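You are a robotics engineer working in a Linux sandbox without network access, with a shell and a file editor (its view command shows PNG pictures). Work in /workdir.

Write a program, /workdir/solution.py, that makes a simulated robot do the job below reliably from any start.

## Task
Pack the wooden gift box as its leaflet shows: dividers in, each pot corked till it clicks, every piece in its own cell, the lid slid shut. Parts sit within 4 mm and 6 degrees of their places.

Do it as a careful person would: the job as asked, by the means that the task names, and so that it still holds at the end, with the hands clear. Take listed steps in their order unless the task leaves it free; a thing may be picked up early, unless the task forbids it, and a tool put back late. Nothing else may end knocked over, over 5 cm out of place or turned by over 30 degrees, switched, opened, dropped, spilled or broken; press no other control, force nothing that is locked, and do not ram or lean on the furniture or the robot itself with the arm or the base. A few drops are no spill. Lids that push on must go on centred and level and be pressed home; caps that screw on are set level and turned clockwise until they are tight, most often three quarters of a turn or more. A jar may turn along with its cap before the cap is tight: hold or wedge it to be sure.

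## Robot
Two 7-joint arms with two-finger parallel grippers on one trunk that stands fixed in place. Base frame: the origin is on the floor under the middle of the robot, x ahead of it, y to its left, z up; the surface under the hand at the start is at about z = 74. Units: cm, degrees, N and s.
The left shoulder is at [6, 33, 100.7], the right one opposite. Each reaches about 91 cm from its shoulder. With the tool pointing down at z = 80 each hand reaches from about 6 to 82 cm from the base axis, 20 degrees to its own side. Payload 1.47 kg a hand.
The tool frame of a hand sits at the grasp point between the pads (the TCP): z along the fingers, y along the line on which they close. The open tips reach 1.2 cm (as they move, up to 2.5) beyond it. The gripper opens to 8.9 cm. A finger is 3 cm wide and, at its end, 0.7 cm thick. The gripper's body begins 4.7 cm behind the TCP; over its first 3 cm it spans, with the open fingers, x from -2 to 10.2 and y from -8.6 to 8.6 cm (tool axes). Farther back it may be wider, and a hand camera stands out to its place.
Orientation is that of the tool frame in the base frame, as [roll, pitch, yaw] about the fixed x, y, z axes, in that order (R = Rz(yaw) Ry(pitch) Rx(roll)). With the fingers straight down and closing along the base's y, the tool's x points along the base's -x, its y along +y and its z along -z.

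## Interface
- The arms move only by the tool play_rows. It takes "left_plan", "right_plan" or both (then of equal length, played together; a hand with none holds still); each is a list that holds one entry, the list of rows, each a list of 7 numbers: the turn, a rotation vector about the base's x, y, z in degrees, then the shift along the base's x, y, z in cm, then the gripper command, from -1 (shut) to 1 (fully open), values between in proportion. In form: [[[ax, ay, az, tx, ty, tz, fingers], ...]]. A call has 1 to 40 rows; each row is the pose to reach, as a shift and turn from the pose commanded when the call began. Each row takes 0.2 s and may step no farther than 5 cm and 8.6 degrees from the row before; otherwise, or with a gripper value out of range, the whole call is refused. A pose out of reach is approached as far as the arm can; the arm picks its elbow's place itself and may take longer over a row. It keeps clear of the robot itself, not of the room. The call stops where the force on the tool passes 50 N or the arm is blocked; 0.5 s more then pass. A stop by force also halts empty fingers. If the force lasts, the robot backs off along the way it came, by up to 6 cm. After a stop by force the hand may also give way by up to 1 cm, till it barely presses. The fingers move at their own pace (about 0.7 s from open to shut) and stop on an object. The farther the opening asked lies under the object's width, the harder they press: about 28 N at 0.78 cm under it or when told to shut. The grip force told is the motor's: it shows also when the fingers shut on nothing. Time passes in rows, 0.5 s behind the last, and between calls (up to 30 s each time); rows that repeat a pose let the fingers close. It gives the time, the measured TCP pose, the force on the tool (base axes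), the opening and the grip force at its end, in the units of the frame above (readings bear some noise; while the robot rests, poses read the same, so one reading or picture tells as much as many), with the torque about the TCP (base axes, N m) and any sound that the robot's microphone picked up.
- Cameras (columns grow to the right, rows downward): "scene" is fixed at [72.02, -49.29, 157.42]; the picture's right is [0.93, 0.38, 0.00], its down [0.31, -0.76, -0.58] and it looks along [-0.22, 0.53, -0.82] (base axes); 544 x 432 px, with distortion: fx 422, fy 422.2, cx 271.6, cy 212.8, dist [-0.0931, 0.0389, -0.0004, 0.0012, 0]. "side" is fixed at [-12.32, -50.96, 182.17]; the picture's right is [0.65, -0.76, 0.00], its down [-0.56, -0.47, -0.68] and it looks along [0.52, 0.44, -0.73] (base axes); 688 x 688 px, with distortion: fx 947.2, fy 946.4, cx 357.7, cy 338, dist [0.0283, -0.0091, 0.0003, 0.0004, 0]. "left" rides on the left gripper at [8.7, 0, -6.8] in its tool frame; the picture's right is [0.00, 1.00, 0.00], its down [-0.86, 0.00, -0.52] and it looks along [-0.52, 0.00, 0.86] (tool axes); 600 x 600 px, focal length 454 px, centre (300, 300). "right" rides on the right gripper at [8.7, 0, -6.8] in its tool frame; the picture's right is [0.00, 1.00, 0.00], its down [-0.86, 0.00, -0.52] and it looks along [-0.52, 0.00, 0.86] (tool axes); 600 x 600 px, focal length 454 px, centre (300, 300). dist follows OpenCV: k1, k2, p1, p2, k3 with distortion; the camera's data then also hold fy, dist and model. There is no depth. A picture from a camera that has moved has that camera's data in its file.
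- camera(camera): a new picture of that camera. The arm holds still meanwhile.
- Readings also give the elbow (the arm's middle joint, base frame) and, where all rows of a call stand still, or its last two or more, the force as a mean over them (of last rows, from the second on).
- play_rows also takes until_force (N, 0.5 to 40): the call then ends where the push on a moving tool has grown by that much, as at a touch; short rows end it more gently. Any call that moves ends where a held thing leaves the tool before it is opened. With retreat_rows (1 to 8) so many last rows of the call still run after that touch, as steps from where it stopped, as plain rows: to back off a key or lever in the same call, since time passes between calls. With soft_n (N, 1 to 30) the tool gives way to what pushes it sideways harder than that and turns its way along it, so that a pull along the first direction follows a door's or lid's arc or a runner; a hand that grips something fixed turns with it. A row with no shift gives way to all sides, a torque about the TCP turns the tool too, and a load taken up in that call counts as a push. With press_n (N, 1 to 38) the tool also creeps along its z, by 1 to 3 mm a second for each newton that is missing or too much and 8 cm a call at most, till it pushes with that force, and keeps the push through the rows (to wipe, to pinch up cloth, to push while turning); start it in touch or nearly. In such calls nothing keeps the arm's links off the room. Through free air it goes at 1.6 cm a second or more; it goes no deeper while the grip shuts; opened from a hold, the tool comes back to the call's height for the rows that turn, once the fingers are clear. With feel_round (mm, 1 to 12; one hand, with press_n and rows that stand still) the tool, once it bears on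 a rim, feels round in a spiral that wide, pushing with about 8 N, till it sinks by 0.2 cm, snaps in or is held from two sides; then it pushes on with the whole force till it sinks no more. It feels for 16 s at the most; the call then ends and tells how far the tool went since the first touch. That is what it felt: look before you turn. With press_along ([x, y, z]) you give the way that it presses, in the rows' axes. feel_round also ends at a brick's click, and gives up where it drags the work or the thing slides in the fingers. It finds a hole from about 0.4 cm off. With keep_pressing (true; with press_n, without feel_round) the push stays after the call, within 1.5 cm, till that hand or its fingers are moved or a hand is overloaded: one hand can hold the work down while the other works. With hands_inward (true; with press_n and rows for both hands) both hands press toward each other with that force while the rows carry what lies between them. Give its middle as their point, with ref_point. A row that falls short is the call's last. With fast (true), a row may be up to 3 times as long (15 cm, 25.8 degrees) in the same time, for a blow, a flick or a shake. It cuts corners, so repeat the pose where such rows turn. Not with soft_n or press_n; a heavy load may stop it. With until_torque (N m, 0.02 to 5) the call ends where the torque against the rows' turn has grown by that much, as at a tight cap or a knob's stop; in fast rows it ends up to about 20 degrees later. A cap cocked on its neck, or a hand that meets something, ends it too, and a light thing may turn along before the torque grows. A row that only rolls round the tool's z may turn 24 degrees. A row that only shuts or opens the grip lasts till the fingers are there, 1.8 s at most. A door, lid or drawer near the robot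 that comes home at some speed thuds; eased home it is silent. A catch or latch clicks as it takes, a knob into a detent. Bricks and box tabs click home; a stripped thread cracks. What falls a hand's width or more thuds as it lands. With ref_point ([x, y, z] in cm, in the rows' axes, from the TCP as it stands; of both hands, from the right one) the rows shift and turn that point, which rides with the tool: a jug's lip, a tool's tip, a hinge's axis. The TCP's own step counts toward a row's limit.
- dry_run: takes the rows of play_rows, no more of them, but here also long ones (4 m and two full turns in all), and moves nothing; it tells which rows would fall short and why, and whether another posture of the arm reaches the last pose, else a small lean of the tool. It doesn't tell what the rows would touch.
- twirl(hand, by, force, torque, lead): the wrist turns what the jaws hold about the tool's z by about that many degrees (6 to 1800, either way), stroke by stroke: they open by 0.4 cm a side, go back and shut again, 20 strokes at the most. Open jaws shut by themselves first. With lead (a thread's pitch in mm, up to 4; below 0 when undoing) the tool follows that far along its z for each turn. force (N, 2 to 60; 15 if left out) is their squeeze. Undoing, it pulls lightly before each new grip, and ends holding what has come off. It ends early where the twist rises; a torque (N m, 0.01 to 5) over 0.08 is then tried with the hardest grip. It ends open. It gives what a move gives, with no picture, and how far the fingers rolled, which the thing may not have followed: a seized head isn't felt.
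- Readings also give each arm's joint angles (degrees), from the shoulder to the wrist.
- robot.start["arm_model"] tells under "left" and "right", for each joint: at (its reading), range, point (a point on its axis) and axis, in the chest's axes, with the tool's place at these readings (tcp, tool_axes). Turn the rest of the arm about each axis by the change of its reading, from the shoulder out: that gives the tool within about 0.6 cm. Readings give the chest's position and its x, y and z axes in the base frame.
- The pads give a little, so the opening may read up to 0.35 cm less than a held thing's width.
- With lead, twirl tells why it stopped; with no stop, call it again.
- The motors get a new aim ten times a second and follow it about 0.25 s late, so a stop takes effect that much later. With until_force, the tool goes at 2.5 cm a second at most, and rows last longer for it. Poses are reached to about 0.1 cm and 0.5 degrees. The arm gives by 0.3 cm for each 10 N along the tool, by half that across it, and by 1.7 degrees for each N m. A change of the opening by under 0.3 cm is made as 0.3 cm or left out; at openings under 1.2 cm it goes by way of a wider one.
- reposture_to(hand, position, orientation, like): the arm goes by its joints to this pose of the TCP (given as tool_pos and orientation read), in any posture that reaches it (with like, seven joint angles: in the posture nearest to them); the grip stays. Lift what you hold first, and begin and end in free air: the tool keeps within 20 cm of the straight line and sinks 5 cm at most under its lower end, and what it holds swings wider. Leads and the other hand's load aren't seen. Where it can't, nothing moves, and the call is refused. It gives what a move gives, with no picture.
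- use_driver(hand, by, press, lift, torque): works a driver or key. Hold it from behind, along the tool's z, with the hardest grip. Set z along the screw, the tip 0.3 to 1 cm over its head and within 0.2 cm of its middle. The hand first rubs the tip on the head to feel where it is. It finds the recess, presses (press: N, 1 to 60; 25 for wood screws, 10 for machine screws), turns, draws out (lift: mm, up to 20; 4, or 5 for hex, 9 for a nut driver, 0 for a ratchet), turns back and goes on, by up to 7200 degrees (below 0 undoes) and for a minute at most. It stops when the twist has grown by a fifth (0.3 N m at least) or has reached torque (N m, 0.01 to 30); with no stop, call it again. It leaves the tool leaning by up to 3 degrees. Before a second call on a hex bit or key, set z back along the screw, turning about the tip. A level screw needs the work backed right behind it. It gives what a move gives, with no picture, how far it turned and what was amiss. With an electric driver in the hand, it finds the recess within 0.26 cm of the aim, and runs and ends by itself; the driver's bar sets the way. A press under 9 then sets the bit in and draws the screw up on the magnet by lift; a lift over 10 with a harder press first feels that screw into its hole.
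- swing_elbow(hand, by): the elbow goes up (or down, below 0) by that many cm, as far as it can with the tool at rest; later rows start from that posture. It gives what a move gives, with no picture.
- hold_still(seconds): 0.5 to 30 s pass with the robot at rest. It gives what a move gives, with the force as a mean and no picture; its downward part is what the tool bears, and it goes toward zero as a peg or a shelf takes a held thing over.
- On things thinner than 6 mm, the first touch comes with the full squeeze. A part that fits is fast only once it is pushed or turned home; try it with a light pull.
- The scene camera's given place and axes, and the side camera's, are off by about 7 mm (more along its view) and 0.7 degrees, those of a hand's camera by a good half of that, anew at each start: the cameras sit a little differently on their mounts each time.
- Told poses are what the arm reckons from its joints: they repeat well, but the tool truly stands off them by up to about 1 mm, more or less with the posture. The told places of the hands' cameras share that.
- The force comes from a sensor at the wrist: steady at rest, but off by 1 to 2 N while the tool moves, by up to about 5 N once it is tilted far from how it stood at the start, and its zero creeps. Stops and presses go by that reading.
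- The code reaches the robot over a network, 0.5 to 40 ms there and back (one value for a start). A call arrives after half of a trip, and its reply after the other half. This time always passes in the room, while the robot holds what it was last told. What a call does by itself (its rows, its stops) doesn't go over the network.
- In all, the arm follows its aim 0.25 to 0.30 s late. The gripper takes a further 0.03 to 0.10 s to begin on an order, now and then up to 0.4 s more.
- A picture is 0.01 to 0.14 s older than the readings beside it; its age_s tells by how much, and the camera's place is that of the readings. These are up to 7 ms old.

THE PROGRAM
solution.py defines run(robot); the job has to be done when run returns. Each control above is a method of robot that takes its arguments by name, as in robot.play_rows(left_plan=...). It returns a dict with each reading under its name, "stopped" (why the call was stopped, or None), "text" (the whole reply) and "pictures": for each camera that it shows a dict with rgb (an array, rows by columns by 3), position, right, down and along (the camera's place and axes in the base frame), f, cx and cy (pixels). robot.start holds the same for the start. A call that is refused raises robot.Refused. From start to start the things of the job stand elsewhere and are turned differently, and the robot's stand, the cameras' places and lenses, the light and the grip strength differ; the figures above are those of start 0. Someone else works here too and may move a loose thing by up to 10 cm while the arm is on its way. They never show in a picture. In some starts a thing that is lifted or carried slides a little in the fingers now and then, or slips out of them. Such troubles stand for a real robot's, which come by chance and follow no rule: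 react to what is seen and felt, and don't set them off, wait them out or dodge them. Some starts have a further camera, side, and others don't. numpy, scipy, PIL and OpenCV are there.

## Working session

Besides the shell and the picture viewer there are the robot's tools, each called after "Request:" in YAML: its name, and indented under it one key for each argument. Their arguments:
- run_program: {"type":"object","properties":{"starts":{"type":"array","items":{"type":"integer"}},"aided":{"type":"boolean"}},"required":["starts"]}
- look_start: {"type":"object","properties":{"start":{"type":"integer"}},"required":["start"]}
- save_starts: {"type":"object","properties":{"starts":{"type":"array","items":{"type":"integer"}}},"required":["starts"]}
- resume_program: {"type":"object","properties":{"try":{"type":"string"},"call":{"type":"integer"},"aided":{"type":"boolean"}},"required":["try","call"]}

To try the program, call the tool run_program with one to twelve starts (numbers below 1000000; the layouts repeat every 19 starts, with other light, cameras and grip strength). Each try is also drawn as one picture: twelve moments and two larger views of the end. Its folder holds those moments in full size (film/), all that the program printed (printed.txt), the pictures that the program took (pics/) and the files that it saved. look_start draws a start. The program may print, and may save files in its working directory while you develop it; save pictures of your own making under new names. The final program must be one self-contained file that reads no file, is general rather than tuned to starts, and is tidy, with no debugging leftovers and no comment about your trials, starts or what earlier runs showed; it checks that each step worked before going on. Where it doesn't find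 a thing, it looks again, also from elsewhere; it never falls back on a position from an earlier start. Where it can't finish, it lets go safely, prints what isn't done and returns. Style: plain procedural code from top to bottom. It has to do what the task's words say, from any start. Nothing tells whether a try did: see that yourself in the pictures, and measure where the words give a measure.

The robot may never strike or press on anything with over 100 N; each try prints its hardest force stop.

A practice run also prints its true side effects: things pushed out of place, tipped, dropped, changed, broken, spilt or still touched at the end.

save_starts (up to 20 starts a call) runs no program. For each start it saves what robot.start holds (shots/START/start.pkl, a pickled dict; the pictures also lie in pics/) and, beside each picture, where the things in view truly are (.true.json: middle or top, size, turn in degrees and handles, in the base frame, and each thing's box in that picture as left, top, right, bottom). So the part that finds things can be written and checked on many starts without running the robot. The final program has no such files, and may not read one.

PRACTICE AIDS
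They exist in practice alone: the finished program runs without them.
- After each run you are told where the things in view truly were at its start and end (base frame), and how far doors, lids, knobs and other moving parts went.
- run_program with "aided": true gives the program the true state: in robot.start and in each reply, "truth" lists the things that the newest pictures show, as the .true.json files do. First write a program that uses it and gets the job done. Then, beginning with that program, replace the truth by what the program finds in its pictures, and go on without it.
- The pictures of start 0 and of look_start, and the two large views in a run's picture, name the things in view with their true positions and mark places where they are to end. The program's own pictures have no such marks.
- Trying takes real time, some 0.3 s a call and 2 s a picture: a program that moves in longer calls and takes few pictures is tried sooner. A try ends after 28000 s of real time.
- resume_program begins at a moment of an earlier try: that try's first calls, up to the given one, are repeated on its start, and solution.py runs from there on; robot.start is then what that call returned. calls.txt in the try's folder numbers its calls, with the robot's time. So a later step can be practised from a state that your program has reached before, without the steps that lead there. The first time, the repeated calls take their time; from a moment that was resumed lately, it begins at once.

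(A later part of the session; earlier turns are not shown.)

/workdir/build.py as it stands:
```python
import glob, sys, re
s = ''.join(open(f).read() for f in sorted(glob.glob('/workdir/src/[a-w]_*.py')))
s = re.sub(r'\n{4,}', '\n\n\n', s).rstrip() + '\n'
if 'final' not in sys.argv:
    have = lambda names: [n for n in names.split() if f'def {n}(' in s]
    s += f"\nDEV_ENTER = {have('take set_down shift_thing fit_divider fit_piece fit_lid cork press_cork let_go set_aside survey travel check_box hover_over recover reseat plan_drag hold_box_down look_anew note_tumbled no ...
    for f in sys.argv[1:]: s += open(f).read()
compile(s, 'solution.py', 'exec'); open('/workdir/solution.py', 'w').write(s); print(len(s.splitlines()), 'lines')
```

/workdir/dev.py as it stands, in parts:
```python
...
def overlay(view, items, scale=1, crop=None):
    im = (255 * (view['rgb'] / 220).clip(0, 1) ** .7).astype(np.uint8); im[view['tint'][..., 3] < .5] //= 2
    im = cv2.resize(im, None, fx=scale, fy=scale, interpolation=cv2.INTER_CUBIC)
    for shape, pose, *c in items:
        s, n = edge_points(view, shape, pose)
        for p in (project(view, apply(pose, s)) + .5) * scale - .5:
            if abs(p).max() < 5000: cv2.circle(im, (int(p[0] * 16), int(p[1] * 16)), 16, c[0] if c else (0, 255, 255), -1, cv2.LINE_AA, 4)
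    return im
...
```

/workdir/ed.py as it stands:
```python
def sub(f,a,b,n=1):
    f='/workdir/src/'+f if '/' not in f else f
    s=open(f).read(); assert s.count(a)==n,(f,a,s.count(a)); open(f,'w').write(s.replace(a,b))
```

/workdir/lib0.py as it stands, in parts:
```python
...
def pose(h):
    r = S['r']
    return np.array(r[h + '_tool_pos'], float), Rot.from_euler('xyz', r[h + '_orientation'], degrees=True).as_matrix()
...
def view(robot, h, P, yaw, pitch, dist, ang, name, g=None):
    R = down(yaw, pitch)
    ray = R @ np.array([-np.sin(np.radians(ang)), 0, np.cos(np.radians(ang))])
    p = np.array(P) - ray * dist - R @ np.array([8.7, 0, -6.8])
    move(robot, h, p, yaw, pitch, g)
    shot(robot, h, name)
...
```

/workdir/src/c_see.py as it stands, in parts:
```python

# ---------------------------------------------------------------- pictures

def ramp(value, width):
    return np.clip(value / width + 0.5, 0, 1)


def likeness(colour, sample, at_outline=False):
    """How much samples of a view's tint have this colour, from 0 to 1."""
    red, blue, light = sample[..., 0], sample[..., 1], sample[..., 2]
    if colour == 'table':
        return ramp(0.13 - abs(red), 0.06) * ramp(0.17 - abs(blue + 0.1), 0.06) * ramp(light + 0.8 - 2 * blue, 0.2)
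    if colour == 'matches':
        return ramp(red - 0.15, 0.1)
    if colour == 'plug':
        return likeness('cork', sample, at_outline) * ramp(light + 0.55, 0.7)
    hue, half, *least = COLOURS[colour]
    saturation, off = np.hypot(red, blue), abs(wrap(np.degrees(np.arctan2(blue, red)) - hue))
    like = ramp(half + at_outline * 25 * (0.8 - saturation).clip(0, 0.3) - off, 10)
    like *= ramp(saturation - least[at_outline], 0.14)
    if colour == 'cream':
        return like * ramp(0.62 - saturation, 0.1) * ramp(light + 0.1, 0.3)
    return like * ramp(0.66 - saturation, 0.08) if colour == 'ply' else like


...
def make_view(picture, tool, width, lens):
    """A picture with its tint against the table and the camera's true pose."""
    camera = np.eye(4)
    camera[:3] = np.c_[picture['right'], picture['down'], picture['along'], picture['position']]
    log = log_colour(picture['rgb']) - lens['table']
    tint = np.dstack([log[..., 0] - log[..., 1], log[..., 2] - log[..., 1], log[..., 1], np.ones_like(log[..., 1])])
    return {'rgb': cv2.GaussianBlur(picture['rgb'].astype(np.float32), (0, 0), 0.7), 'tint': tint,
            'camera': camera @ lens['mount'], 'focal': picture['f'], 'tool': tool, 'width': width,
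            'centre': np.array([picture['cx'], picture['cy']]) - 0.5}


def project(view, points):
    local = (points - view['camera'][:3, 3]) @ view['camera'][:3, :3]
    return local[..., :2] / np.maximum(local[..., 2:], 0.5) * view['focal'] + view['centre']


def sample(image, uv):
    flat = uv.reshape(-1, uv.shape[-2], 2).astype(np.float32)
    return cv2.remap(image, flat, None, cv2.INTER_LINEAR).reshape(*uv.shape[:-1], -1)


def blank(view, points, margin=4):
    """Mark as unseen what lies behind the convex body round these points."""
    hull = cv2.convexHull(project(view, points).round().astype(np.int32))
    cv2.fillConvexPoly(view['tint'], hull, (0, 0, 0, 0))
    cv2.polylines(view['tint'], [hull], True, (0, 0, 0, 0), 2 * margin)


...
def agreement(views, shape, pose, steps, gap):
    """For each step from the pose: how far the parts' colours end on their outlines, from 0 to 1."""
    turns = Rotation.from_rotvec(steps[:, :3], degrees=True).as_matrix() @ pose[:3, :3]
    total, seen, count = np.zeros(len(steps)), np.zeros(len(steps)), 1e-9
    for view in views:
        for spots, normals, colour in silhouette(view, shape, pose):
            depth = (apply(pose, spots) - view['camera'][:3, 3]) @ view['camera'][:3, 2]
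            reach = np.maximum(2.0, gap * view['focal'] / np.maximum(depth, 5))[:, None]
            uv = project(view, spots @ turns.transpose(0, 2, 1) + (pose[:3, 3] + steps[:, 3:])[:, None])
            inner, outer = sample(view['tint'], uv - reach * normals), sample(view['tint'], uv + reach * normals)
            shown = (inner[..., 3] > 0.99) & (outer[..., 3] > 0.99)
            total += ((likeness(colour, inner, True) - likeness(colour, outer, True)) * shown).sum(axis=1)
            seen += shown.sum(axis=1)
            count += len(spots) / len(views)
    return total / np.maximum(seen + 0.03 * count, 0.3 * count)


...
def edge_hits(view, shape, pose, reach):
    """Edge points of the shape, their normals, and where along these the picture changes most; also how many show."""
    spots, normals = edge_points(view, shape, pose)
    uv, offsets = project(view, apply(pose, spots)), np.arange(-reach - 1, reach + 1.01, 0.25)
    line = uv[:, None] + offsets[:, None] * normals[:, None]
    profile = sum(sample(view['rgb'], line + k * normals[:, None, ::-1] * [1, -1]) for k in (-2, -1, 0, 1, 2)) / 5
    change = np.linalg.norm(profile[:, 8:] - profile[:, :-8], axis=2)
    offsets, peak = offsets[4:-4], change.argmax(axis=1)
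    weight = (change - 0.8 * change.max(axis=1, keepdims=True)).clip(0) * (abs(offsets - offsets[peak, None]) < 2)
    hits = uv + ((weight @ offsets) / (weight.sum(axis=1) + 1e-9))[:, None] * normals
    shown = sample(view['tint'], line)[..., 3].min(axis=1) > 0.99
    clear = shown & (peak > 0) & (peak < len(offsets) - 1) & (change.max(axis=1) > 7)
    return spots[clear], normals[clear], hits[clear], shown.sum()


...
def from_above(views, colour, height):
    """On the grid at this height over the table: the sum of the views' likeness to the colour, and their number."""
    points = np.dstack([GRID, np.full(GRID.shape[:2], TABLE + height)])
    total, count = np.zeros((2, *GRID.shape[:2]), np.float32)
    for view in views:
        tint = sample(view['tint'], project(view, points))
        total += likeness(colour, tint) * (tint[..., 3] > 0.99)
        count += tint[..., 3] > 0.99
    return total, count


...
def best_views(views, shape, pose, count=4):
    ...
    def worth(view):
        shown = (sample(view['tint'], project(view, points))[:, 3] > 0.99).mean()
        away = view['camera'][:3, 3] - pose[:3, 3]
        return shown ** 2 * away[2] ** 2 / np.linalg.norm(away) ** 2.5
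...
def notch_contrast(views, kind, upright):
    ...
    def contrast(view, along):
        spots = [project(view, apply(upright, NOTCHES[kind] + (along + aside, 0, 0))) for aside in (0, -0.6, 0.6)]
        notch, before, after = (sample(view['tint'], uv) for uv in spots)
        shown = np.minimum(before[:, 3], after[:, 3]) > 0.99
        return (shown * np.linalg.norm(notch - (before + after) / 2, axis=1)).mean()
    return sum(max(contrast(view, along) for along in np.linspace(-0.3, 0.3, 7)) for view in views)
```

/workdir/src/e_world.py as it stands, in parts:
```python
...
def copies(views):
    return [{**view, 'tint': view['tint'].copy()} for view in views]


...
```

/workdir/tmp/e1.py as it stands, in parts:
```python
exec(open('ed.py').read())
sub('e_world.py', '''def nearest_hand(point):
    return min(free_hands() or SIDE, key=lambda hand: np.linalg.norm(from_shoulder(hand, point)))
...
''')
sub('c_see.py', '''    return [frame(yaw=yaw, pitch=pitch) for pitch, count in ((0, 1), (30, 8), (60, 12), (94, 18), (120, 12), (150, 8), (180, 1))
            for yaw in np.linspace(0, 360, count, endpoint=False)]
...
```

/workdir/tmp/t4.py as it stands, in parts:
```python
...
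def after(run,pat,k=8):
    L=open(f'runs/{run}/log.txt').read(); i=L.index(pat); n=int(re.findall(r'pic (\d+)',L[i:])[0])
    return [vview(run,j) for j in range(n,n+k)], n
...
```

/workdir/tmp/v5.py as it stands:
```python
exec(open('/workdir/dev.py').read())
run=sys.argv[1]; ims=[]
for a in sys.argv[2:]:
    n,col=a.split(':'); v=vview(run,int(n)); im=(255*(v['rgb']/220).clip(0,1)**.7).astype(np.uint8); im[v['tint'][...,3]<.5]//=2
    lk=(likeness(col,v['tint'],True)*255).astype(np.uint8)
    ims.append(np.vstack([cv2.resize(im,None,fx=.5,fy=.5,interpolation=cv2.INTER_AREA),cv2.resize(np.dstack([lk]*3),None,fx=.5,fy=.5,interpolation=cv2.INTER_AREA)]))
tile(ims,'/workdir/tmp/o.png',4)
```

```bash
cd /workdir && sed -i 's/022_start300/022_start301/' tmp/mem.py && python3 tmp/mem.py && cat > tmp/e3.py <<'E'
exec(open('ed.py').read())
sub('c_see.py', '''    """A picture with its tint against the table and the camera's true pose."""''',
 '''    """A picture with its tint against the table, a mask of what is shown, and the camera's true pose."""''')
sub('c_see.py', '''    tint = np.dstack([log[..., 0] - log[..., 1], log[..., 2] - log[..., 1], log[..., 1], np.ones_like(log[..., 1])])
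    return {'rgb': cv2.GaussianBlur(picture['rgb'].astype(np.float32), (0, 0), 0.7), 'tint': tint,
            'camera': camera @ lens['mount'], 'focal': picture['f'], 'tool': tool, 'width': width,
            'centre': np.array([picture['cx'], picture['cy']]) - 0.5}
''', '''    tint = np.dstack([log[..., 0] - log[..., 1], log[..., 2] - log[..., 1], log[..., 1]])
    rgb = cv2.GaussianBlur(picture['rgb'].astype(np.float32), (0, 0), 0.7)
    return {'rgb': (rgb * RGB_STEPS).round().astype(np.int16), 'tint': (tint * TINT_STEPS).round().astype(np.int16),
            'shown': np.full(log.shape[:2], 255, np.uint8), 'camera': camera @ lens['mount'], 'tool': tool,
            'width': width, 'focal': picture['f'], 'centre': np.array([picture['cx'], picture['cy']]) - 0.5}
''')
sub('c_see.py', '''# ---------------------------------------------------------------- pictures

''', '''# ---------------------------------------------------------------- pictures

# Views are kept as whole numbers, with so many steps to a unit, to save memory.
RGB_STEPS, TINT_STEPS = 100, 4000


''')
sub('c_see.py', '''    return cv2.remap(image, flat, None, cv2.INTER_LINEAR).reshape(*uv.shape[:-1], -1)
''', '''    return cv2.remap(image, flat, None, cv2.INTER_LINEAR).reshape(*uv.shape[:-1], -1).astype(np.float32)


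def tint_at(view, uv):
    return sample(view['tint'], uv) / TINT_STEPS


def is_shown(view, uv):
    return sample(view['shown'], uv)[..., 0] > 252
''')
sub('c_see.py', '''    cv2.fillConvexPoly(view['tint'], hull, (0, 0, 0, 0))
    cv2.polylines(view['tint'], [hull], True, (0, 0, 0, 0), 2 * margin)
''', '''    cv2.fillConvexPoly(view['shown'], hull, 0)
    cv2.polylines(view['shown'], [hull], True, 0, 2 * margin)
''')
sub('c_see.py', '''            inner, outer = sample(view['tint'], uv - reach * normals), sample(view['tint'], uv + reach * normals)
            shown = (inner[..., 3] > 0.99) & (outer[..., 3] > 0.99)
            total += ((likeness(colour, inner, True) - likeness(colour, outer, True)) * shown).sum(axis=1)
''', '''            sides = np.array([uv - reach * normals, uv + reach * normals])
            (inner, outer), shown = likeness(colour, tint_at(view, sides), True), is_shown(view, sides).all(axis=0)
            total += ((inner - outer) * shown).sum(axis=1)
''')
sub('c_see.py', '''    change = np.linalg.norm(profile[:, 8:] - profile[:, :-8], axis=2)
''', '''    change = np.linalg.norm(profile[:, 8:] - profile[:, :-8], axis=2) / RGB_STEPS
''')
sub('c_see.py', '''    shown = sample(view['tint'], line)[..., 3].min(axis=1) > 0.99
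''', '''    shown = is_shown(view, line).all(axis=1)
''')
sub('c_see.py', '''        tint = sample(view['tint'], project(view, points))
        total += likeness(colour, tint) * (tint[..., 3] > 0.99)
        count += tint[..., 3] > 0.99
''', '''        uv = project(view, points)
        shown = is_shown(view, uv)
        total += likeness(colour, tint_at(view, uv)) * shown
        count += shown
''')
sub('c_see.py', '''        shown = (sample(view['tint'], project(view, points))[:, 3] > 0.99).mean()
''', '''        shown = is_shown(view, project(view, points)).mean()
''')
sub('c_see.py', '''        notch, before, after = (sample(view['tint'], uv) for uv in spots)
        shown = np.minimum(before[:, 3], after[:, 3]) > 0.99
        return (shown * np.linalg.norm(notch - (before + after) / 2, axis=1)).mean()
''', '''        (notch, before, after), shown = tint_at(view, np.array(spots)), is_shown(view, np.array(spots)).all(axis=0)
        return (shown * np.linalg.norm(notch - (before + after) / 2, axis=1)).mean()
''')
sub('c_see.py', '''def likeness(colour, sample, at_outline=False):
    """How much samples of a view's tint have this colour, from 0 to 1."""
    red, blue, light = sample[..., 0], sample[..., 1], sample[..., 2]
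''', '''def likeness(colour, tint, at_outline=False):
    """How much samples of a view's tint have this colour, from 0 to 1."""
    red, blue, light = tint[..., 0], tint[..., 1], tint[..., 2]
''')
sub('c_see.py', '''likeness('cork', sample, at_outline)''', '''likeness('cork', tint, at_outline)''')
sub('e_world.py', '''{**view, 'tint': view['tint'].copy()}''', '''{**view, 'shown': view['shown'].copy()}''')
E
python3 tmp/e3.py && sed -i "s/(view\['rgb'\] \/ 220)/(view['rgb'] \/ 22000)/; s/im\[view\['tint'\]\[..., 3\] < .5\]/im[view['shown'] < 128]/" dev.py && sed -i "s/(v\['rgb'\]\/220)/(v['rgb']\/22000)/; s/im\[v\['tint'\]\[...,3\]<.5\]/im[v['shown']<128]/; s/likeness(col,v\['tint'\],True)/likeness(col,v['tint']\/4000,True)/" tmp/v5.py && python3 tmp/mem.py
```

```text
base 97
survey 466 8.755966608
{'box': np.float64(0.0), 'stand': np.float64(0.0), 'long divider': np.float64(0.0), 'first short divider': np.float64(0.0), 'second short divider': np.float64(0.0), 'lid': np.float64(0.0), 'red pot': np.float64(0.0), 'green pot': np.float64(0.0), 'burner': np.float64(0.0), 'match holder': np.float64(0.0), 'yellow pot': np.float64(0.0), 'purple pot': np.float64(0.0), 'cork 1': np.float64(0.0), 'cork 2': np.float64(0.0), 'cork 3': np.float64(0.0), 'cork 4': np.float64(0.0)} 0
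suits 466 0.0016607900000007447
base 97
survey 235 8.486705038
{'box': np.float64(0.0), 'stand': np.float64(0.0), 'long divider': np.float64(0.0), 'first short divider': np.float64(0.0), 'second short divider': np.float64(0.0), 'lid': np.float64(0.0), 'red pot': np.float64(0.0), 'green pot': np.float64(0.0), 'burner': np.float64(0.0), 'match holder': np.float64(0.001), 'yellow pot': np.float64(0.0), 'purple pot': np.float64(0.0), 'cork 1': np.float64(0.0), 'cork 2': np.float64(0.0), 'cork 3': np.float64(0.0), 'cork 4': np.float64(0.0)} 0
suits 235 0.0014782499999999033
```

```bash
cd /workdir && python3 tmp/tum.py 012 2>&1 | tail -8; python3 build.py; rm -f runs/01[0-6]_*/pics/*.png; df -h /workdir | tail -1
```

```text
false [np.float64(0.25), np.float64(0.27), np.float64(0.28), np.float64(0.3), np.float64(0.33), np.float64(0.35), np.float64(0.41), np.float64(0.42)]
true 41 [0.68 0.73 0.83] err [0.07 0.13 0.16] cpu 4.538653095518519
2074 lines
/dev/vda        252G  8.7G   73G  11% /
```

Request:
run_program:
  starts: [300,312,313,314,315,316,317,318,319,320,321,322]
  aided: true

```text
start 300: the program ran to its end; ended at 747 s after 424 calls; force stops 0; side effects: none; picture: runs/023_start300/film.png
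truly, at the start (base frame, cm): gift box middle [63.4, 2.1, 77.7], turned -98.0 degrees; long divider middle [61.5, 24.1, 76.1], turned 0.0 degrees; short divider middle [61.5, 20.5, 76.1], turned 0.0 degrees; short divider middle [61.5, 16.9, 76.1], turned 0.0 degrees; red pot middle [43.6, 8.4, 76.2], turned 60.0 degrees; green pot middle [40.3, 16.2, 76.2], turned -154.0 degrees; purple pot middle [47.4, 17.4, 76.2], turned 97.0 degrees; yellow pot middle [51.8, 9.8, 76.2], turned -75.0 degrees; brass burner middle [45.8, -28.9, 76.8], turned 21.0 degrees; match holder middle [44.3, -13.4, 76.8], turned -60.0 degrees; sliding lid middle [66.2, -25.9, 75.0], turned 40.0 degrees; cork middle [40.7, -1.3, 75.0], turned 94.0 degrees; cork middle [39.5, -23.2, 75.0], turned 19.0 degrees; cork middle [51.6, 1.8, 75.0], turned 154.0 degrees; cork middle [49.5, -6.0, 75.0], turned 141.0 degrees; pin tamper middle [62.5, -41.0, 77.5], turned 0.0 degrees
truly, at the end (base frame, cm): gift box middle [63.8, 2.5, 77.7], turned -97.0 degrees; long divider middle [63.8, 2.5, 76.3], turned -97.0 degrees; short divider middle [64.1, 5.2, 76.3], turned -7.0 degrees; short divider middle [63.5, -0.1, 76.3], turned -7.0 degrees; red pot middle [67.1, 7.4, 76.8], turned 145.0 degrees; green pot middle [65.8, -3.0, 76.8], turned -153.0 degrees; purple pot middle [60.5, -2.4, 76.8], turned -179.0 degrees; yellow pot middle [61.8, 8.2, 76.8], turned -52.0 degrees; brass burner middle [61.4, 2.8, 77.4], turned 84.0 degrees; match holder middle [66.4, 2.1, 77.4], turned -118.0 degrees; sliding lid middle [63.7, 2.3, 81.6], turned -98.0 degrees; cork middle [67.1, 7.4, 79.4], turned -144.0 degrees; cork middle [60.5, -2.4, 79.4], turned 104.0 degrees; cork middle [65.8, -3.0, 79.4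], turned -34.0 degrees; cork middle [61.8, 8.2, 79.4], turned -33.0 degrees; mould half middle [42.3, -45.0, 76.3], turned -90.0 degrees
truly, parts that move: mailer right front ear turns from 90 (shut) to 0 (open) degrees: -0 at the start, -0 to -0 on the way, -0 at the end
Looking again: the yellow pot is not where it was.
The box is packed and shut.
VERDICT ok worst 0.23

start 312: the program ran to its end; ended at 692 s after 400 calls; force stops 0; side effects: none; picture: runs/023_start312/film.png
truly, at the start (base frame, cm): gift box middle [64.2, 11.8, 77.7], turned -92.0 degrees; long divider middle [61.5, 34.1, 76.1], turned 0.0 degrees; short divider middle [61.5, 30.5, 76.1], turned 0.0 degrees; short divider middle [61.5, 26.9, 76.1], turned 0.0 degrees; red pot middle [40.0, 14.3, 76.2], turned -64.0 degrees; green pot middle [49.1, 33.4, 76.2], turned 17.0 degrees; purple pot middle [44.8, 24.7, 76.2], turned 127.0 degrees; yellow pot middle [53.2, 5.9, 76.2], turned 115.0 degrees; brass burner middle [45.2, -0.3, 76.8], turned 148.0 degrees; match holder middle [52.2, 26.4, 76.8], turned -20.0 degrees; sliding lid middle [62.3, -7.8, 75.0], turned 22.0 degrees; cork middle [39.0, -0.5, 75.0], turned 100.0 degrees; cork middle [41.6, -15.5, 75.0], turned -2.0 degrees; cork middle [47.0, -11.4, 75.0], turned 88.0 degrees; cork middle [39.7, -10.0, 75.0], turned -43.0 degrees; sandal packet middle [48.5, 45.5, 75.1], turned -87.0 degrees
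truly, at the end (base frame, cm): gift box middle [60.2, 12.1, 77.7], turned -92.0 degrees; long divider middle [60.3, 12.1, 76.3], turned -92.0 degrees; short divider middle [60.4, 14.7, 76.3], turned -2.0 degrees; short divider middle [60.2, 9.4, 76.3], turned -2.0 degrees; green pot middle [62.8, 6.7, 76.8], turned 84.0 degrees; purple pot middle [57.5, 6.9, 76.8], turned -144.0 degrees; brass burner middle [57.6, 12.1, 77.4], turned 86.0 degrees; match holder middle [63.0, 11.9, 77.4], turned -11.0 degrees; sliding lid middle [60.2, 11.8, 81.6], turned -92.0 degrees; cork middle [63.1, 17.2, 79.4], turned 97.0 degrees; cork middle [57.5, 6.9, 79.4], turned 126.0 degrees; cork middle [57.8, 17.4, 79.4], turned -155.0 degrees; cork middle [62.8, 6.7, 79.4], turned -7.0 degrees; filling plate middle [42.0, -57.0, 74.5], turned -90.0 degrees; mailer right front ear middle [41.2, 60.5, 74.1], turned to -0.0 degrees (shut 90.0, open 0.0); mould half middle [42.3, -35.0, 76.3], turned -90.0 degrees
truly, parts that move: mailer right front ear turns from 90 (shut) to 0 (open) degrees: -0 at the start, -0 to -0 on the way, -0 at the end
The box is packed and shut.
VERDICT ok worst 0.19

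start 313: the program ran to its end; ended at 1074 s after 606 calls; force stops 0; side effects: none; picture: runs/023_start313/film.png
truly, at the start (base frame, cm): gift box middle [53.6, -7.5, 77.7], turned 86.0 degrees; long divider middle [56.5, 14.1, 76.1], turned 0.0 degrees; short divider middle [56.5, 10.5, 76.1], turned 0.0 degrees; short divider middle [56.5, 6.9, 76.1], turned 0.0 degrees; red pot middle [47.2, 18.8, 76.2], turned -34.0 degrees; green pot middle [44.9, 6.9, 76.2], turned -136.0 degrees; purple pot middle [35.7, 20.8, 76.2], turned 91.0 degrees; yellow pot middle [35.4, -16.3, 76.2], turned -122.0 degrees; brass burner middle [37.0, 1.5, 76.8], turned -42.0 degrees; match holder middle [67.5, -18.1, 76.8], turned -146.0 degrees; sliding lid middle [62.3, -35.4, 75.0], turned -102.0 degrees; cork middle [38.4, -6.0, 75.0], turned -79.0 degrees; cork middle [48.0, -33.8, 75.0], turned -83.0 degrees; cork middle [48.8, -22.5, 75.0], turned -119.0 degrees; cork middle [36.0, -43.5, 75.0], turned 121.0 degrees; sandal packet middle [43.5, 25.5, 75.1], turned -87.0 degrees
truly, at the end (base frame, cm): gift box middle [53.8, -8.0, 77.7], turned 86.0 degrees; long divider middle [53.8, -8.0, 76.3], turned 86.0 degrees; short divider middle [53.6, -10.6, 76.3], turned -4.0 degrees; short divider middle [54.0, -5.4, 76.3], turned -4.0 degrees; red pot middle [50.8, -13.1, 76.8], turned 54.0 degrees; purple pot middle [56.9, -2.9, 76.8], turned 87.0 degrees; yellow pot middle [56.1, -13.4, 76.8], turned -79.0 degrees; brass burner middle [56.5, -8.2, 77.4], turned -16.0 degrees; match holder middle [51.2, -7.9, 77.4], turned -89.0 degrees; sliding lid middle [53.8, -7.7, 81.6], turned 86.0 degrees; cork middle [50.8, -13.1, 79.4], turned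 39.0 degrees; cork middle [56.1, -13.4, 79.4], turned -10.0 degrees; cork middle [51.6, -2.4, 79.4], turned -50.0 degrees; cork middle [56.9, -2.9, 79.4], turned -149.0 degrees; mould half middle [37.3, -55.0, 76.3], turned -90.0 degrees; mailer front wall middle [36.0, 51.0, 74.1], turned to 0.0 degrees (shut 90.0, open 0.0)
truly, parts that move: mailer front wall turns from 90 (shut) to 0 (open) degrees: 0 at the start, 0 to 0 on the way, 0 at the end
Looking again: the first short divider slipped out of the fingers.
Looking again: the first short divider had to be drawn clear.
Looking again: the first short divider had to be drawn clear.
Looking again: the left arm found no way to its goal.
The box is packed and shut.
VERDICT ok worst 0.15

start 314: the program ran to its end; ended at 898 s after 488 calls; force stops 0; side effects: none; picture: runs/023_start314/film.png
truly, at the start (base frame, cm): gift box middle [65.3, -9.5, 77.7], turned 8.0 degrees; long divider middle [61.5, 14.1, 76.1], turned 0.0 degrees; short divider middle [61.5, 10.5, 76.1], turned 0.0 degrees; short divider middle [61.5, 6.9, 76.1], turned 0.0 degrees; red pot middle [42.9, -10.7, 76.2], turned 178.0 degrees; green pot middle [42.7, 1.6, 76.2], turned -157.0 degrees; purple pot middle [50.8, 0.9, 76.2], turned 49.0 degrees; yellow pot middle [45.5, 11.2, 76.2], turned 12.0 degrees; brass burner middle [72.5, -29.5, 76.8], turned -3.0 degrees; match holder middle [47.0, -30.5, 76.8], turned -67.0 degrees; sliding lid middle [60.4, -33.1, 75.0], turned -85.0 degrees; cork middle [49.8, -22.2, 75.0], turned 175.0 degrees; cork middle [50.2, -16.3, 75.0], turned 84.0 degrees; cork middle [47.9, -37.5, 75.0], turned -152.0 degrees; cork middle [49.0, -9.4, 75.0], turned 155.0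 degrees; pin tamper middle [62.5, -51.0, 77.5], turned 0.0 degrees
truly, at the end (base frame, cm): gift box middle [60.3, -5.9, 77.7], turned 79.0 degrees; long divider middle [60.3, -5.9, 76.3], turned 79.0 degrees; short divider middle [59.8, -8.5, 76.3], turned 169.0 degrees; short divider middle [60.8, -3.4, 76.3], turned 169.0 degrees; green pot middle [58.7, -0.1, 76.8], turned -137.0 degrees; purple pot middle [64.0, -1.2, 76.8], turned 85.0 degrees; brass burner middle [62.9, -6.3, 77.4], turned 16.0 degrees; match holder middle [57.7, -5.4, 77.4], turned -8.0 degrees; sliding lid middle [60.3, -5.7, 81.6], turned 79.0 degrees; cork middle [58.7, -0.1, 79.4], turned -134.0 degrees; cork middle [56.8, -10.6, 79.4], turned -138.0 degrees; cork middle [64.0, -1.2, 79.4], turned 35.0 degrees; cork middle [61.9, -11.6, 79.4], turned -146.0 degrees; mould half middle [42.3, -55.0, 76.3], turned -90.0 degrees; mailer front wall middle [41.0, 51.0, 74.1], turned to 0.0 degrees (shut 90.0, open 0.0); mailer right front ear middle [41.2, 40.5, 74.1], turned to -0.0 degrees (shut 90.0, open 0.0)
truly, parts that move: mailer front wall turns from 90 (shut) to 0 (open) degrees: 0 at the start, 0 to 0 on the way, 0 at the end; mailer right front ear turns from 90 (shut) to 0 (open) degrees: -0 at the start, -0 to -0 on the way, -0 at the end
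Looking again: the left arm found no way to its goal.
The box is packed and shut.
VERDICT ok worst 0.11

start 315: the program ran to its end; ended at 749 s after 422 calls; force stops 0; side effects: none; picture: runs/023_start315/film.png
truly, at the start (base frame, cm): gift box middle [60.1, 15.0, 77.7], turned -91.0 degrees; long divider middle [66.5, 34.1, 76.1], turned 0.0 degrees; short divider middle [66.5, 30.5, 76.1], turned 0.0 degrees; short divider middle [66.5, 26.9, 76.1], turned 0.0 degrees; red pot middle [44.7, 20.7, 76.2], turned 61.0 degrees; green pot middle [53.0, 28.4, 76.2], turned -81.0 degrees; purple pot middle [50.9, 38.3, 76.2], turned -80.0 degrees; yellow pot middle [74.3, 15.1, 76.2], turned -24.0 degrees; brass burner middle [78.0, 5.8, 76.8], turned 53.0 degrees; match holder middle [60.3, -6.4, 76.8], turned 162.0 degrees; sliding lid middle [76.7, -14.6, 75.0], turned -128.0 degrees; cork middle [63.2, 0.4, 75.0], turned -20.0 degrees; cork middle [48.0, 2.6, 75.0], turned 26.0 degrees; cork middle [67.9, 2.4, 75.0], turned 1.0 degrees; cork middle [54.3, 1.6, 75.0], turned -93.0 degrees; sandal packet middle [53.5, 45.5, 75.1], turned -87.0 degrees
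truly, at the end (base frame, cm): gift box middle [60.2, 14.6, 77.7], turned -91.0 degrees; long divider middle [60.2, 14.7, 76.3], turned -91.0 degrees; short divider middle [60.2, 17.3, 76.3], turned -1.0 degrees; short divider middle [60.1, 12.0, 76.3], turned -1.0 degrees; red pot middle [62.7, 19.9, 76.8], turned 148.0 degrees; green pot middle [62.6, 9.2, 76.8], turned 0.0 degrees; purple pot middle [57.4, 9.4, 76.8], turned -152.0 degrees; yellow pot middle [57.5, 20.0, 76.8], turned 66.0 degrees; brass burner middle [57.6, 14.7, 77.4], turned 12.0 degrees; match holder middle [62.8, 14.5, 77.4], turned 72.0 degrees; sliding lid middle [60.1, 14.4, 81.6], turned -91.0 degrees; cork middle [57.5, 20.0, 79.4], turned 99.0 degrees; cork middle [62.7, 19.9, 79.4], turned 172.0 degrees; cork middle [57.4, 9.4, 79.4], turned -171.0 degrees; cork middle [62.6, 9.2, 79.4], turned 8.0 degrees; filling plate middle [47.0, -57.0, 74.5], turned -90.0 degrees
truly, parts that move: mailer right front ear turns from 90 (shut) to 0 (open) degrees: -0 at the start, -0 to -0 on the way, -0 at the end
The box is packed and shut.
VERDICT ok worst 0.25

start 316: the program ran to its end; ended at 687 s after 379 calls; force stops 0; side effects: none; picture: runs/023_start316/film.png
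truly, at the start (base frame, cm): gift box middle [66.9, 2.9, 77.7], turned -177.0 degrees; long divider middle [61.5, 29.1, 76.1], turned 0.0 degrees; short divider middle [61.5, 25.5, 76.1], turned 0.0 degrees; short divider middle [61.5, 21.9, 76.1], turned 0.0 degrees; red pot middle [44.8, 4.8, 76.2], turned -176.0 degrees; green pot middle [48.6, 27.7, 76.2], turned 46.0 degrees; purple pot middle [51.6, 17.4, 76.2], turned -55.0 degrees; yellow pot middle [40.1, 32.5, 76.2], turned 163.0 degrees; brass burner middle [47.3, -11.2, 76.8], turned 116.0 degrees; match holder middle [42.0, -25.7, 76.8], turned 110.0 degrees; sliding lid middle [61.0, -19.7, 75.0], turned -101.0 degrees; cork middle [36.8, 4.7, 75.0], turned -100.0 degrees; cork middle [49.5, -2.8, 75.0], turned -40.0 degrees; cork middle [53.2, 8.4, 75.0], turned -145.0 degrees; cork middle [40.9, -10.5, 75.0], turned -100.0 degrees; mould half middle [42.3, -40.0, 76.3], turned -90.0 degrees
truly, at the end (base frame, cm): gift box middle [62.5, 2.3, 77.7], turned -118.0 degrees; long divider middle [62.5, 2.3, 76.3], turned -118.0 degrees; short divider middle [63.7, 4.6, 76.3], turned -28.0 degrees; short divider middle [61.2, -0.1, 76.3], turned -28.0 degrees; red pot middle [67.3, 5.7, 76.8], turned -113.0 degrees; yellow pot middle [62.6, 8.1, 76.8], turned -145.0 degrees; brass burner middle [60.2, 3.4, 77.4], turned -152.0 degrees; match holder middle [64.9, 1.0, 77.4], turned 142.0 degrees; sliding lid middle [62.3, 2.1, 81.6], turned -118.0 degrees; cork middle [67.3, 5.7, 79.4], turned -116.0 degrees; cork middle [57.7, -1.2, 79.4], turned 91.0 degrees; cork middle [62.3, -3.6, 79.4], turned 55.0 degrees; cork middle [62.6, 8.1, 79.4], turned -118.0 degrees; mould half middle [42.3,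 -40.0, 76.3], turned -90.0 degrees; mailer right front ear middle [41.2, 55.5, 74.1], turned to -0.0 degrees (shut 90.0, open 0.0); filling plate middle [42.0, -62.0, 74.5], turned -90.0 degrees
truly, parts that move: mailer right inner wall turns from 90 (shut) to 0 (open) degrees: 0 at the start, 0 to 0 on the way, 0 at the end; mailer right front ear turns from 90 (shut) to 0 (open) degrees: -0 at the start, -0 to -0 on the way, -0 at the end
The box is packed and shut.
VERDICT ok worst 0.15

start 317: the program ran to its end; ended at 923 s after 516 calls; force stops 0; side effects: none; picture: runs/023_start317/film.png
truly, at the start (base frame, cm): gift box middle [66.6, -5.3, 77.7], turned -102.0 degrees; long divider middle [66.5, 14.1, 76.1], turned 0.0 degrees; short divider middle [66.5, 10.5, 76.1], turned 0.0 degrees; short divider middle [66.5, 6.9, 76.1], turned 0.0 degrees; red pot middle [47.6, 5.4, 76.2], turned -105.0 degrees; green pot middle [45.1, 15.5, 76.2], turned -154.0 degrees; purple pot middle [55.0, -26.7, 76.2], turned -57.0 degrees; yellow pot middle [55.1, -34.9, 76.2], turned -115.0 degrees; brass burner middle [51.5, -6.1, 76.8], turned 65.0 degrees; match holder middle [47.6, -19.5, 76.8], turned -26.0 degrees; sliding lid middle [70.0, -34.9, 75.0], turned 0.0 degrees; cork middle [64.8, -21.9, 75.0], turned -87.0 degrees; cork middle [47.7, -33.9, 75.0], turned -71.0 degrees; cork middle [54.2, -13.7, 75.0], turned -173.0 degrees; cork middle [49.3, -41.3, 75.0], turned -172.0 degrees; sandal packet middle [53.5, 25.5, 75.1], turned -87.0 degrees
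truly, at the end (base frame, cm): gift box middle [58.3, -5.5, 77.7], turned -102.0 degrees; long divider middle [58.3, -5.5, 76.3], turned -102.0 degrees; short divider middle [58.9, -2.9, 76.3], turned -12.0 degrees; short divider middle [57.8, -8.1, 76.3], turned -12.0 degrees; red pot middle [62.0, -0.7, 76.8], turned -89.0 degrees; green pot middle [59.9, -11.1, 76.8], turned -155.0 degrees; purple pot middle [54.5, -10.1, 76.8], turned 2.0 degrees; yellow pot middle [56.7, 0.1, 76.8], turned -48.0 degrees; brass burner middle [55.8, -5.0, 77.4], turned 84.0 degrees; match holder middle [61.0, -6.0, 77.4], turned 23.0 degrees; sliding lid middle [58.2, -5.7, 81.6], turned -102.0 degrees; cork middle [59.9, -11.1, 79.4], turned -128.0 degrees; cork middle [56.7, 0.1, 79.4], turned -56.0 degrees; cork middle [62.0, -0.7, 79.4], turned -127.0 degrees; cork middle [54.5, -10.1, 79.4], turned -93.0 degrees; mould half middle [47.3, -55.0, 76.3], turned -90.0 degrees
truly, parts that move: mailer front wall turns from 90 (shut) to 0 (open) degrees: 0 at the start, 0 to 0 on the way, 0 at the end
Looking again: the cork does not sit in the green pot.
The box is packed and shut.
VERDICT ok worst 0.17

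start 318: the program ran to its end; ended at 685 s after 392 calls; force stops 0; side effects: none; picture: runs/023_start318/film.png
truly, at the start (base frame, cm): gift box middle [64.5, 9.3, 77.7], turned -63.0 degrees; long divider middle [61.5, 29.1, 76.1], turned 0.0 degrees; short divider middle [61.5, 25.5, 76.1], turned 0.0 degrees; short divider middle [61.5, 21.9, 76.1], turned 0.0 degrees; red pot middle [48.4, 18.5, 76.2], turned -120.0 degrees; green pot middle [42.3, 29.4, 76.2], turned -119.0 degrees; purple pot middle [50.4, 0.1, 76.2], turned 116.0 degrees; yellow pot middle [42.3, -7.6, 76.2], turned -14.0 degrees; brass burner middle [39.8, -24.3, 76.8], turned 19.0 degrees; match holder middle [52.0, -18.7, 76.8], turned -20.0 degrees; sliding lid middle [67.0, -20.4, 75.0], turned -68.0 degrees; cork middle [53.9, -10.4, 75.0], turned -81.0 degrees; cork middle [51.8, -27.6, 75.0], turned -82.0 degrees; cork middle [46.5, -26.6, 75.0], turned 136.0 degrees; cork middle [49.9, 8.4, 75.0], turned 142.0 degrees; mould half middle [42.3, -40.0, 76.3], turned -90.0 degrees
truly, at the end (base frame, cm): gift box middle [62.2, 8.4, 77.7], turned -75.0 degrees; long divider middle [62.2, 8.4, 76.3], turned -75.0 degrees; short divider middle [61.5, 10.9, 76.3], turned 15.0 degrees; short divider middle [62.9, 5.9, 76.3], turned 15.0 degrees; red pot middle [63.3, 14.2, 76.8], turned 162.0 degrees; green pot middle [66.1, 4.0, 76.8], turned 159.0 degrees; purple pot middle [61.0, 2.6, 76.8], turned 40.0 degrees; yellow pot middle [58.2, 12.8, 76.8], turned -58.0 degrees; brass burner middle [59.7, 7.7, 77.4], turned 94.0 degrees; match holder middle [64.7, 9.0, 77.4], turned -65.0 degrees; sliding lid middle [62.2, 8.2, 81.6], turned -75.0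 degrees; cork middle [66.1, 4.0, 79.4], turned -122.0 degrees; cork middle [61.0, 2.6, 79.4], turned -119.0 degrees; cork middle [58.2, 12.8, 79.4], turned 61.0 degrees; cork middle [63.3, 14.2, 79.4], turned 116.0 degrees; mould half middle [42.3, -40.0, 76.3], turned -90.0 degrees
truly, parts that move: mailer right front ear turns from 90 (shut) to 0 (open) degrees: -0 at the start, -0 to -0 on the way, -0 at the end
The box is packed and shut.
VERDICT ok worst 0.10

start 319: the program ran to its end; ended at 669 s after 367 calls; force stops 0; side effects: none; picture: runs/023_start319/film.png
truly, at the start (base frame, cm): gift box middle [63.4, 2.1, 77.7], turned -98.0 degrees; long divider middle [61.5, 24.1, 76.1], turned 0.0 degrees; short divider middle [61.5, 20.5, 76.1], turned 0.0 degrees; short divider middle [61.5, 16.9, 76.1], turned 0.0 degrees; red pot middle [43.6, 8.4, 76.2], turned 60.0 degrees; green pot middle [40.3, 16.2, 76.2], turned -154.0 degrees; purple pot middle [47.4, 17.4, 76.2], turned 97.0 degrees; yellow pot middle [51.8, 9.8, 76.2], turned -75.0 degrees; brass burner middle [45.8, -28.9, 76.8], turned 21.0 degrees; match holder middle [44.3, -13.4, 76.8], turned -60.0 degrees; sliding lid middle [66.2, -25.9, 75.0], turned 40.0 degrees; cork middle [40.7, -1.3, 75.0], turned 94.0 degrees; cork middle [39.5, -23.2, 75.0], turned 19.0 degrees; cork middle [51.6, 1.8, 75.0], turned 154.0 degrees; cork middle [49.5, -6.0, 75.0], turned 141.0 degrees; sandal packet middle [48.5, 35.5, 75.1], turned -87.0 degrees
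truly, at the end (base frame, cm): gift box middle [63.6, 2.5, 77.7], turned -98.0 degrees; long divider middle [63.6, 2.5, 76.3], turned -98.0 degrees; short divider middle [64.0, 5.2, 76.3], turned -8.0 degrees; short divider middle [63.3, -0.1, 76.3], turned -8.0 degrees; red pot middle [66.9, 7.4, 76.8], turned 143.0 degrees; green pot middle [65.6, -3.0, 76.8], turned -154.0 degrees; purple pot middle [60.3, -2.5, 76.8], turned 180.0 degrees; yellow pot middle [61.7, 8.1, 76.8], turned -25.0 degrees; brass burner middle [61.2, 2.9, 77.4], turned 83.0 degrees; match holder middle [66.2, 2.1, 77.4], turned -118.0 degrees; sliding lid middle [63.6, 2.3, 81.6], turned -98.0 degrees; cork middle [66.9, 7.4, 79.4], turned -155.0 degrees; cork middle [60.3, -2.5, 79.4], turned 101.0 degrees; cork middle [65.6, -3.0, 79.4], turned -16.0 degrees; cork middle [61.7, 8.1, 79.4], turned -70.0 degrees; mould half middle [42.3, -45.0, 76.3], turned -90.0 degrees
truly, parts that move: mailer right front ear turns from 90 (shut) to 0 (open) degrees: -0 at the start, -0 to -0 on the way, -0 at the end
The box is packed and shut.
VERDICT ok worst 0.23

start 320: the program ran to its end; ended at 692 s after 399 calls; force stops 0; side effects: none; picture: runs/023_start320/film.png
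truly, at the start (base frame, cm): gift box middle [65.0, 4.4, 77.7], turned -127.0 degrees; long divider middle [66.5, 24.1, 76.1], turned 0.0 degrees; short divider middle [66.5, 20.5, 76.1], turned 0.0 degrees; short divider middle [66.5, 16.9, 76.1], turned 0.0 degrees; red pot middle [49.7, 14.1, 76.2], turned -107.0 degrees; green pot middle [53.3, 26.4, 76.2], turned -62.0 degrees; purple pot middle [43.3, 29.6, 76.2], turned -130.0 degrees; yellow pot middle [50.1, 0.1, 76.2], turned 47.0 degrees; brass burner middle [52.4, -11.3, 76.8], turned -80.0 degrees; match holder middle [52.0, -22.7, 76.8], turned -11.0 degrees; sliding lid middle [70.6, -26.6, 75.0], turned 149.0 degrees; cork middle [51.2, -34.6, 75.0], turned 19.0 degrees; cork middle [41.6, -8.4, 75.0], turned -170.0 degrees; cork middle [49.3, 7.1, 75.0], turned -141.0 degrees; cork middle [45.0, -15.2, 75.0], turned -160.0 degrees; sandal packet middle [53.5, 35.5, 75.1], turned -87.0 degrees
truly, at the end (base frame, cm): gift box middle [60.1, 0.1, 77.7], turned -127.0 degrees; long divider middle [60.1, 0.1, 76.3], turned -127.0 degrees; short divider middle [61.7, 2.2, 76.3], turned -37.0 degrees; short divider middle [58.5, -2.0, 76.3], turned -37.0 degrees; red pot middle [49.7, 14.0, 76.2], turned -107.0 degrees; green pot middle [53.4, 26.3, 76.2], turned -61.0 degrees; purple pot middle [43.3, 29.6, 76.2], turned -130.0 degrees; yellow pot middle [59.3, -17.5, 76.2], turned 47.0 degrees; brass burner middle [52.4, -11.3, 76.8], turned -80.0 degrees; match holder middle [52.0, -22.7, 76.8], turned -11.0 degrees; sliding lid middle [70.6, -26.6, 75.0], turned 149.0 degrees; cork middle [51.2, 1.3, 75.0], turned 18.0 degrees; cork middle [53.4, 26.3, 78.8], turned 140.0 degrees; cork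 middle [49.7, 14.0, 78.8], turned 19.0 degrees; cork middle [59.3, -17.5, 78.8], turned 150.0 degrees; mould half middle [47.3, -45.0, 76.3], turned -90.0 degrees
truly, parts that move: mailer right front ear turns from 90 (shut) to 0 (open) degrees: -0 at the start, -0 to -0 on the way, -0 at the end
Looking again: the cork 4 slipped out of the fingers.
Looking again: the left hand was stopped on its way.
Looking again: the left hand was stopped on its way.
Looking again: the left hand was stopped on its way.
Looking again: the left hand was stopped on its way.
Not done: red pot, green pot, burner, match holder, yellow pot, purple pot, lid.
VERDICT BAD sliding lid [14.8  24.45 -6.65] tilt 0; brass burner [13.74  3.36 -0.6 ] tilt 0; match holder [23.08  4.6  -0.6 ] tilt 0 (11) worst 34.14

start 321: the program ran to its end; ended at 1080 s after 709 calls; force stops 0; side effects: gift cork3 is still touched; picture: runs/023_start321/film.png
truly, at the start (base frame, cm): gift box middle [55.5, 13.3, 77.7], turned 82.0 degrees; long divider middle [56.5, 34.1, 76.1], turned 0.0 degrees; short divider middle [56.5, 30.5, 76.1], turned 0.0 degrees; short divider middle [56.5, 26.9, 76.1], turned 0.0 degrees; red pot middle [44.1, 33.5, 76.2], turned -107.0 degrees; green pot middle [67.2, 24.8, 76.2], turned -88.0 degrees; purple pot middle [34.5, 28.5, 76.2], turned -92.0 degrees; yellow pot middle [42.4, 17.3, 76.2], turned 0.0 degrees; brass burner middle [42.9, -24.4, 76.8], turned -163.0 degrees; match holder middle [35.0, -6.1, 76.8], turned 113.0 degrees; sliding lid middle [57.9, -10.1, 75.0], turned -121.0 degrees; cork middle [39.2, 4.7, 75.0], turned 80.0 degrees; cork middle [43.1, -15.5, 75.0], turned 63.0 degrees; cork middle [33.2, 8.4, 75.0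], turned 20.0 degrees; cork middle [44.7, -0.5, 75.0], turned -51.0 degrees; mailer front wall middle [36.1, 71.0, 74.1], turned to 0.0 degrees (shut 90.0, open 0.0)
truly, at the end (base frame, cm): gift box middle [55.6, 13.4, 77.7], turned 82.0 degrees; long divider middle [55.6, 13.4, 76.3], turned 82.0 degrees; short divider middle [55.2, 10.7, 76.3], turned -8.0 degrees; short divider middle [56.0, 16.0, 76.3], turned -8.0 degrees; red pot middle [44.1, 33.5, 76.2], turned -107.0 degrees; green pot middle [67.2, 24.8, 76.2], turned -88.0 degrees; purple pot middle [34.5, 28.5, 76.2], turned -92.0 degrees; yellow pot middle [42.4, 17.3, 76.2], turned 0.0 degrees; brass burner middle [42.9, -24.4, 76.8], turned -163.0 degrees; match holder middle [35.8, -12.8, 76.8], turned 111.0 degrees; sliding lid middle [57.9, -10.1, 75.0], turned -121.0 degrees; cork middle [43.1, -15.5, 75.0], turned 63.0 degrees; cork middle [44.1, 33.5, 78.8], turned -41.0 degrees; cork middle [32.4, 27.9, 90.8], turned 121.0 degrees; sandal packet middle [43.5, 45.5, 75.1], turned -87.0 degrees; filling plate middle [37.0, -57.0, 74.5], turned -90.0 degrees
truly, parts that move: mailer front wall turns from 90 (shut) to 0 (open) degrees: 0 at the start, 0 to 0 on the way, 0 at the end; mailer right front ear turns from 90 (shut) to 0 (open) degrees: -0 at the start, -0 to -0 on the way, -0 at the end
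Looking again: the long divider slipped out of the fingers.
Looking again: the cork 3 slipped out of the fingers.
Looking again: the left hand fell short of its goal.
Looking again: there is no free place for the cork 3.
Looking again: there is no free place for the cork 3.
Looking again: there is no free place for the cork 3.
Looking again: there is no free place for the cork 3.
While letting go: there is no free place for the cork 3.
Not done: red pot, green pot, burner, match holder, yellow pot, purple pot, lid.
VERDICT BAD sliding lid [-23.15  -5.55  -6.65] tilt 0; brass burner [-39.2    9.97  -0.6 ] tilt 0; match holder [-28.7   13.31  -0.6 ] tilt 0 (11) worst 40.45

start 322: the program ran to its end; ended at 785 s after 447 calls; force stops 0; side effects: none; picture: runs/023_start322/film.png
truly, at the start (base frame, cm): gift box middle [61.4, 17.5, 77.7], turned 2.0 degrees; long divider middle [61.5, 34.1, 76.1], turned 0.0 degrees; short divider middle [61.5, 30.5, 76.1], turned 0.0 degrees; short divider middle [61.5, 26.9, 76.1], turned 0.0 degrees; red pot middle [54.9, 5.5, 76.2], turned 51.0 degrees; green pot middle [48.3, 32.1, 76.2], turned 50.0 degrees; purple pot middle [44.4, 21.8, 76.2], turned -165.0 degrees; yellow pot middle [47.2, 11.1, 76.2], turned 55.0 degrees; brass burner middle [49.3, -5.7, 76.8], turned 7.0 degrees; match holder middle [71.0, 3.8, 76.8], turned -78.0 degrees; sliding lid middle [62.7, -15.8, 75.0], turned 10.0 degrees; cork middle [47.3, -22.6, 75.0], turned 24.0 degrees; cork middle [62.2, 4.0, 75.0], turned -111.0 degrees; cork middle [41.1, -20.8, 75.0], turned -56.0 degrees; cork middle [43.1, -4.0, 75.0], turned -35.0 degrees; pin tamper middle [62.5, -31.0, 77.5], turned 0.0 degrees
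truly, at the end (base frame, cm): gift box middle [59.9, 12.0, 77.7], turned 62.0 degrees; long divider middle [59.9, 12.0, 76.3], turned 62.0 degrees; short divider middle [58.7, 9.7, 76.3], turned 152.0 degrees; short divider middle [61.2, 14.3, 76.3], turned 152.0 degrees; green pot middle [60.1, 17.9, 76.8], turned 99.0 degrees; purple pot middle [64.7, 15.3, 76.8], turned -101.0 degrees; brass burner middle [62.3, 10.7, 77.4], turned 99.0 degrees; match holder middle [57.6, 13.2, 77.4], turned -16.0 degrees; sliding lid middle [60.0, 12.2, 81.6], turned 62.0 degrees; cork middle [64.7, 15.3, 79.4], turned 136.0 degrees; cork middle [55.1, 8.6, 79.4], turned -78.0 degrees; cork middle [59.9, 6.1, 79.4], turned -55.0 degrees; cork middle [60.1, 17.9, 79.4], turned -35.0 degrees; filling plate middle [42.0, -57.0, 74.5], turned -90.0 degrees; mailer right front ear middle [41.2, 60.5, 74.1], turned to -0.0 degrees (shut 90.0, open 0.0); mould half middle [42.3, -35.0, 76.3], turned -90.0 degrees
truly, parts that move: mailer right front ear turns from 90 (shut) to 0 (open) degrees: -0 at the start, -0 to -0 on the way, -0 at the end
Looking again: the right arm found no way to its goal.
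The box is packed and shut.
VERDICT ok worst 0.15
```

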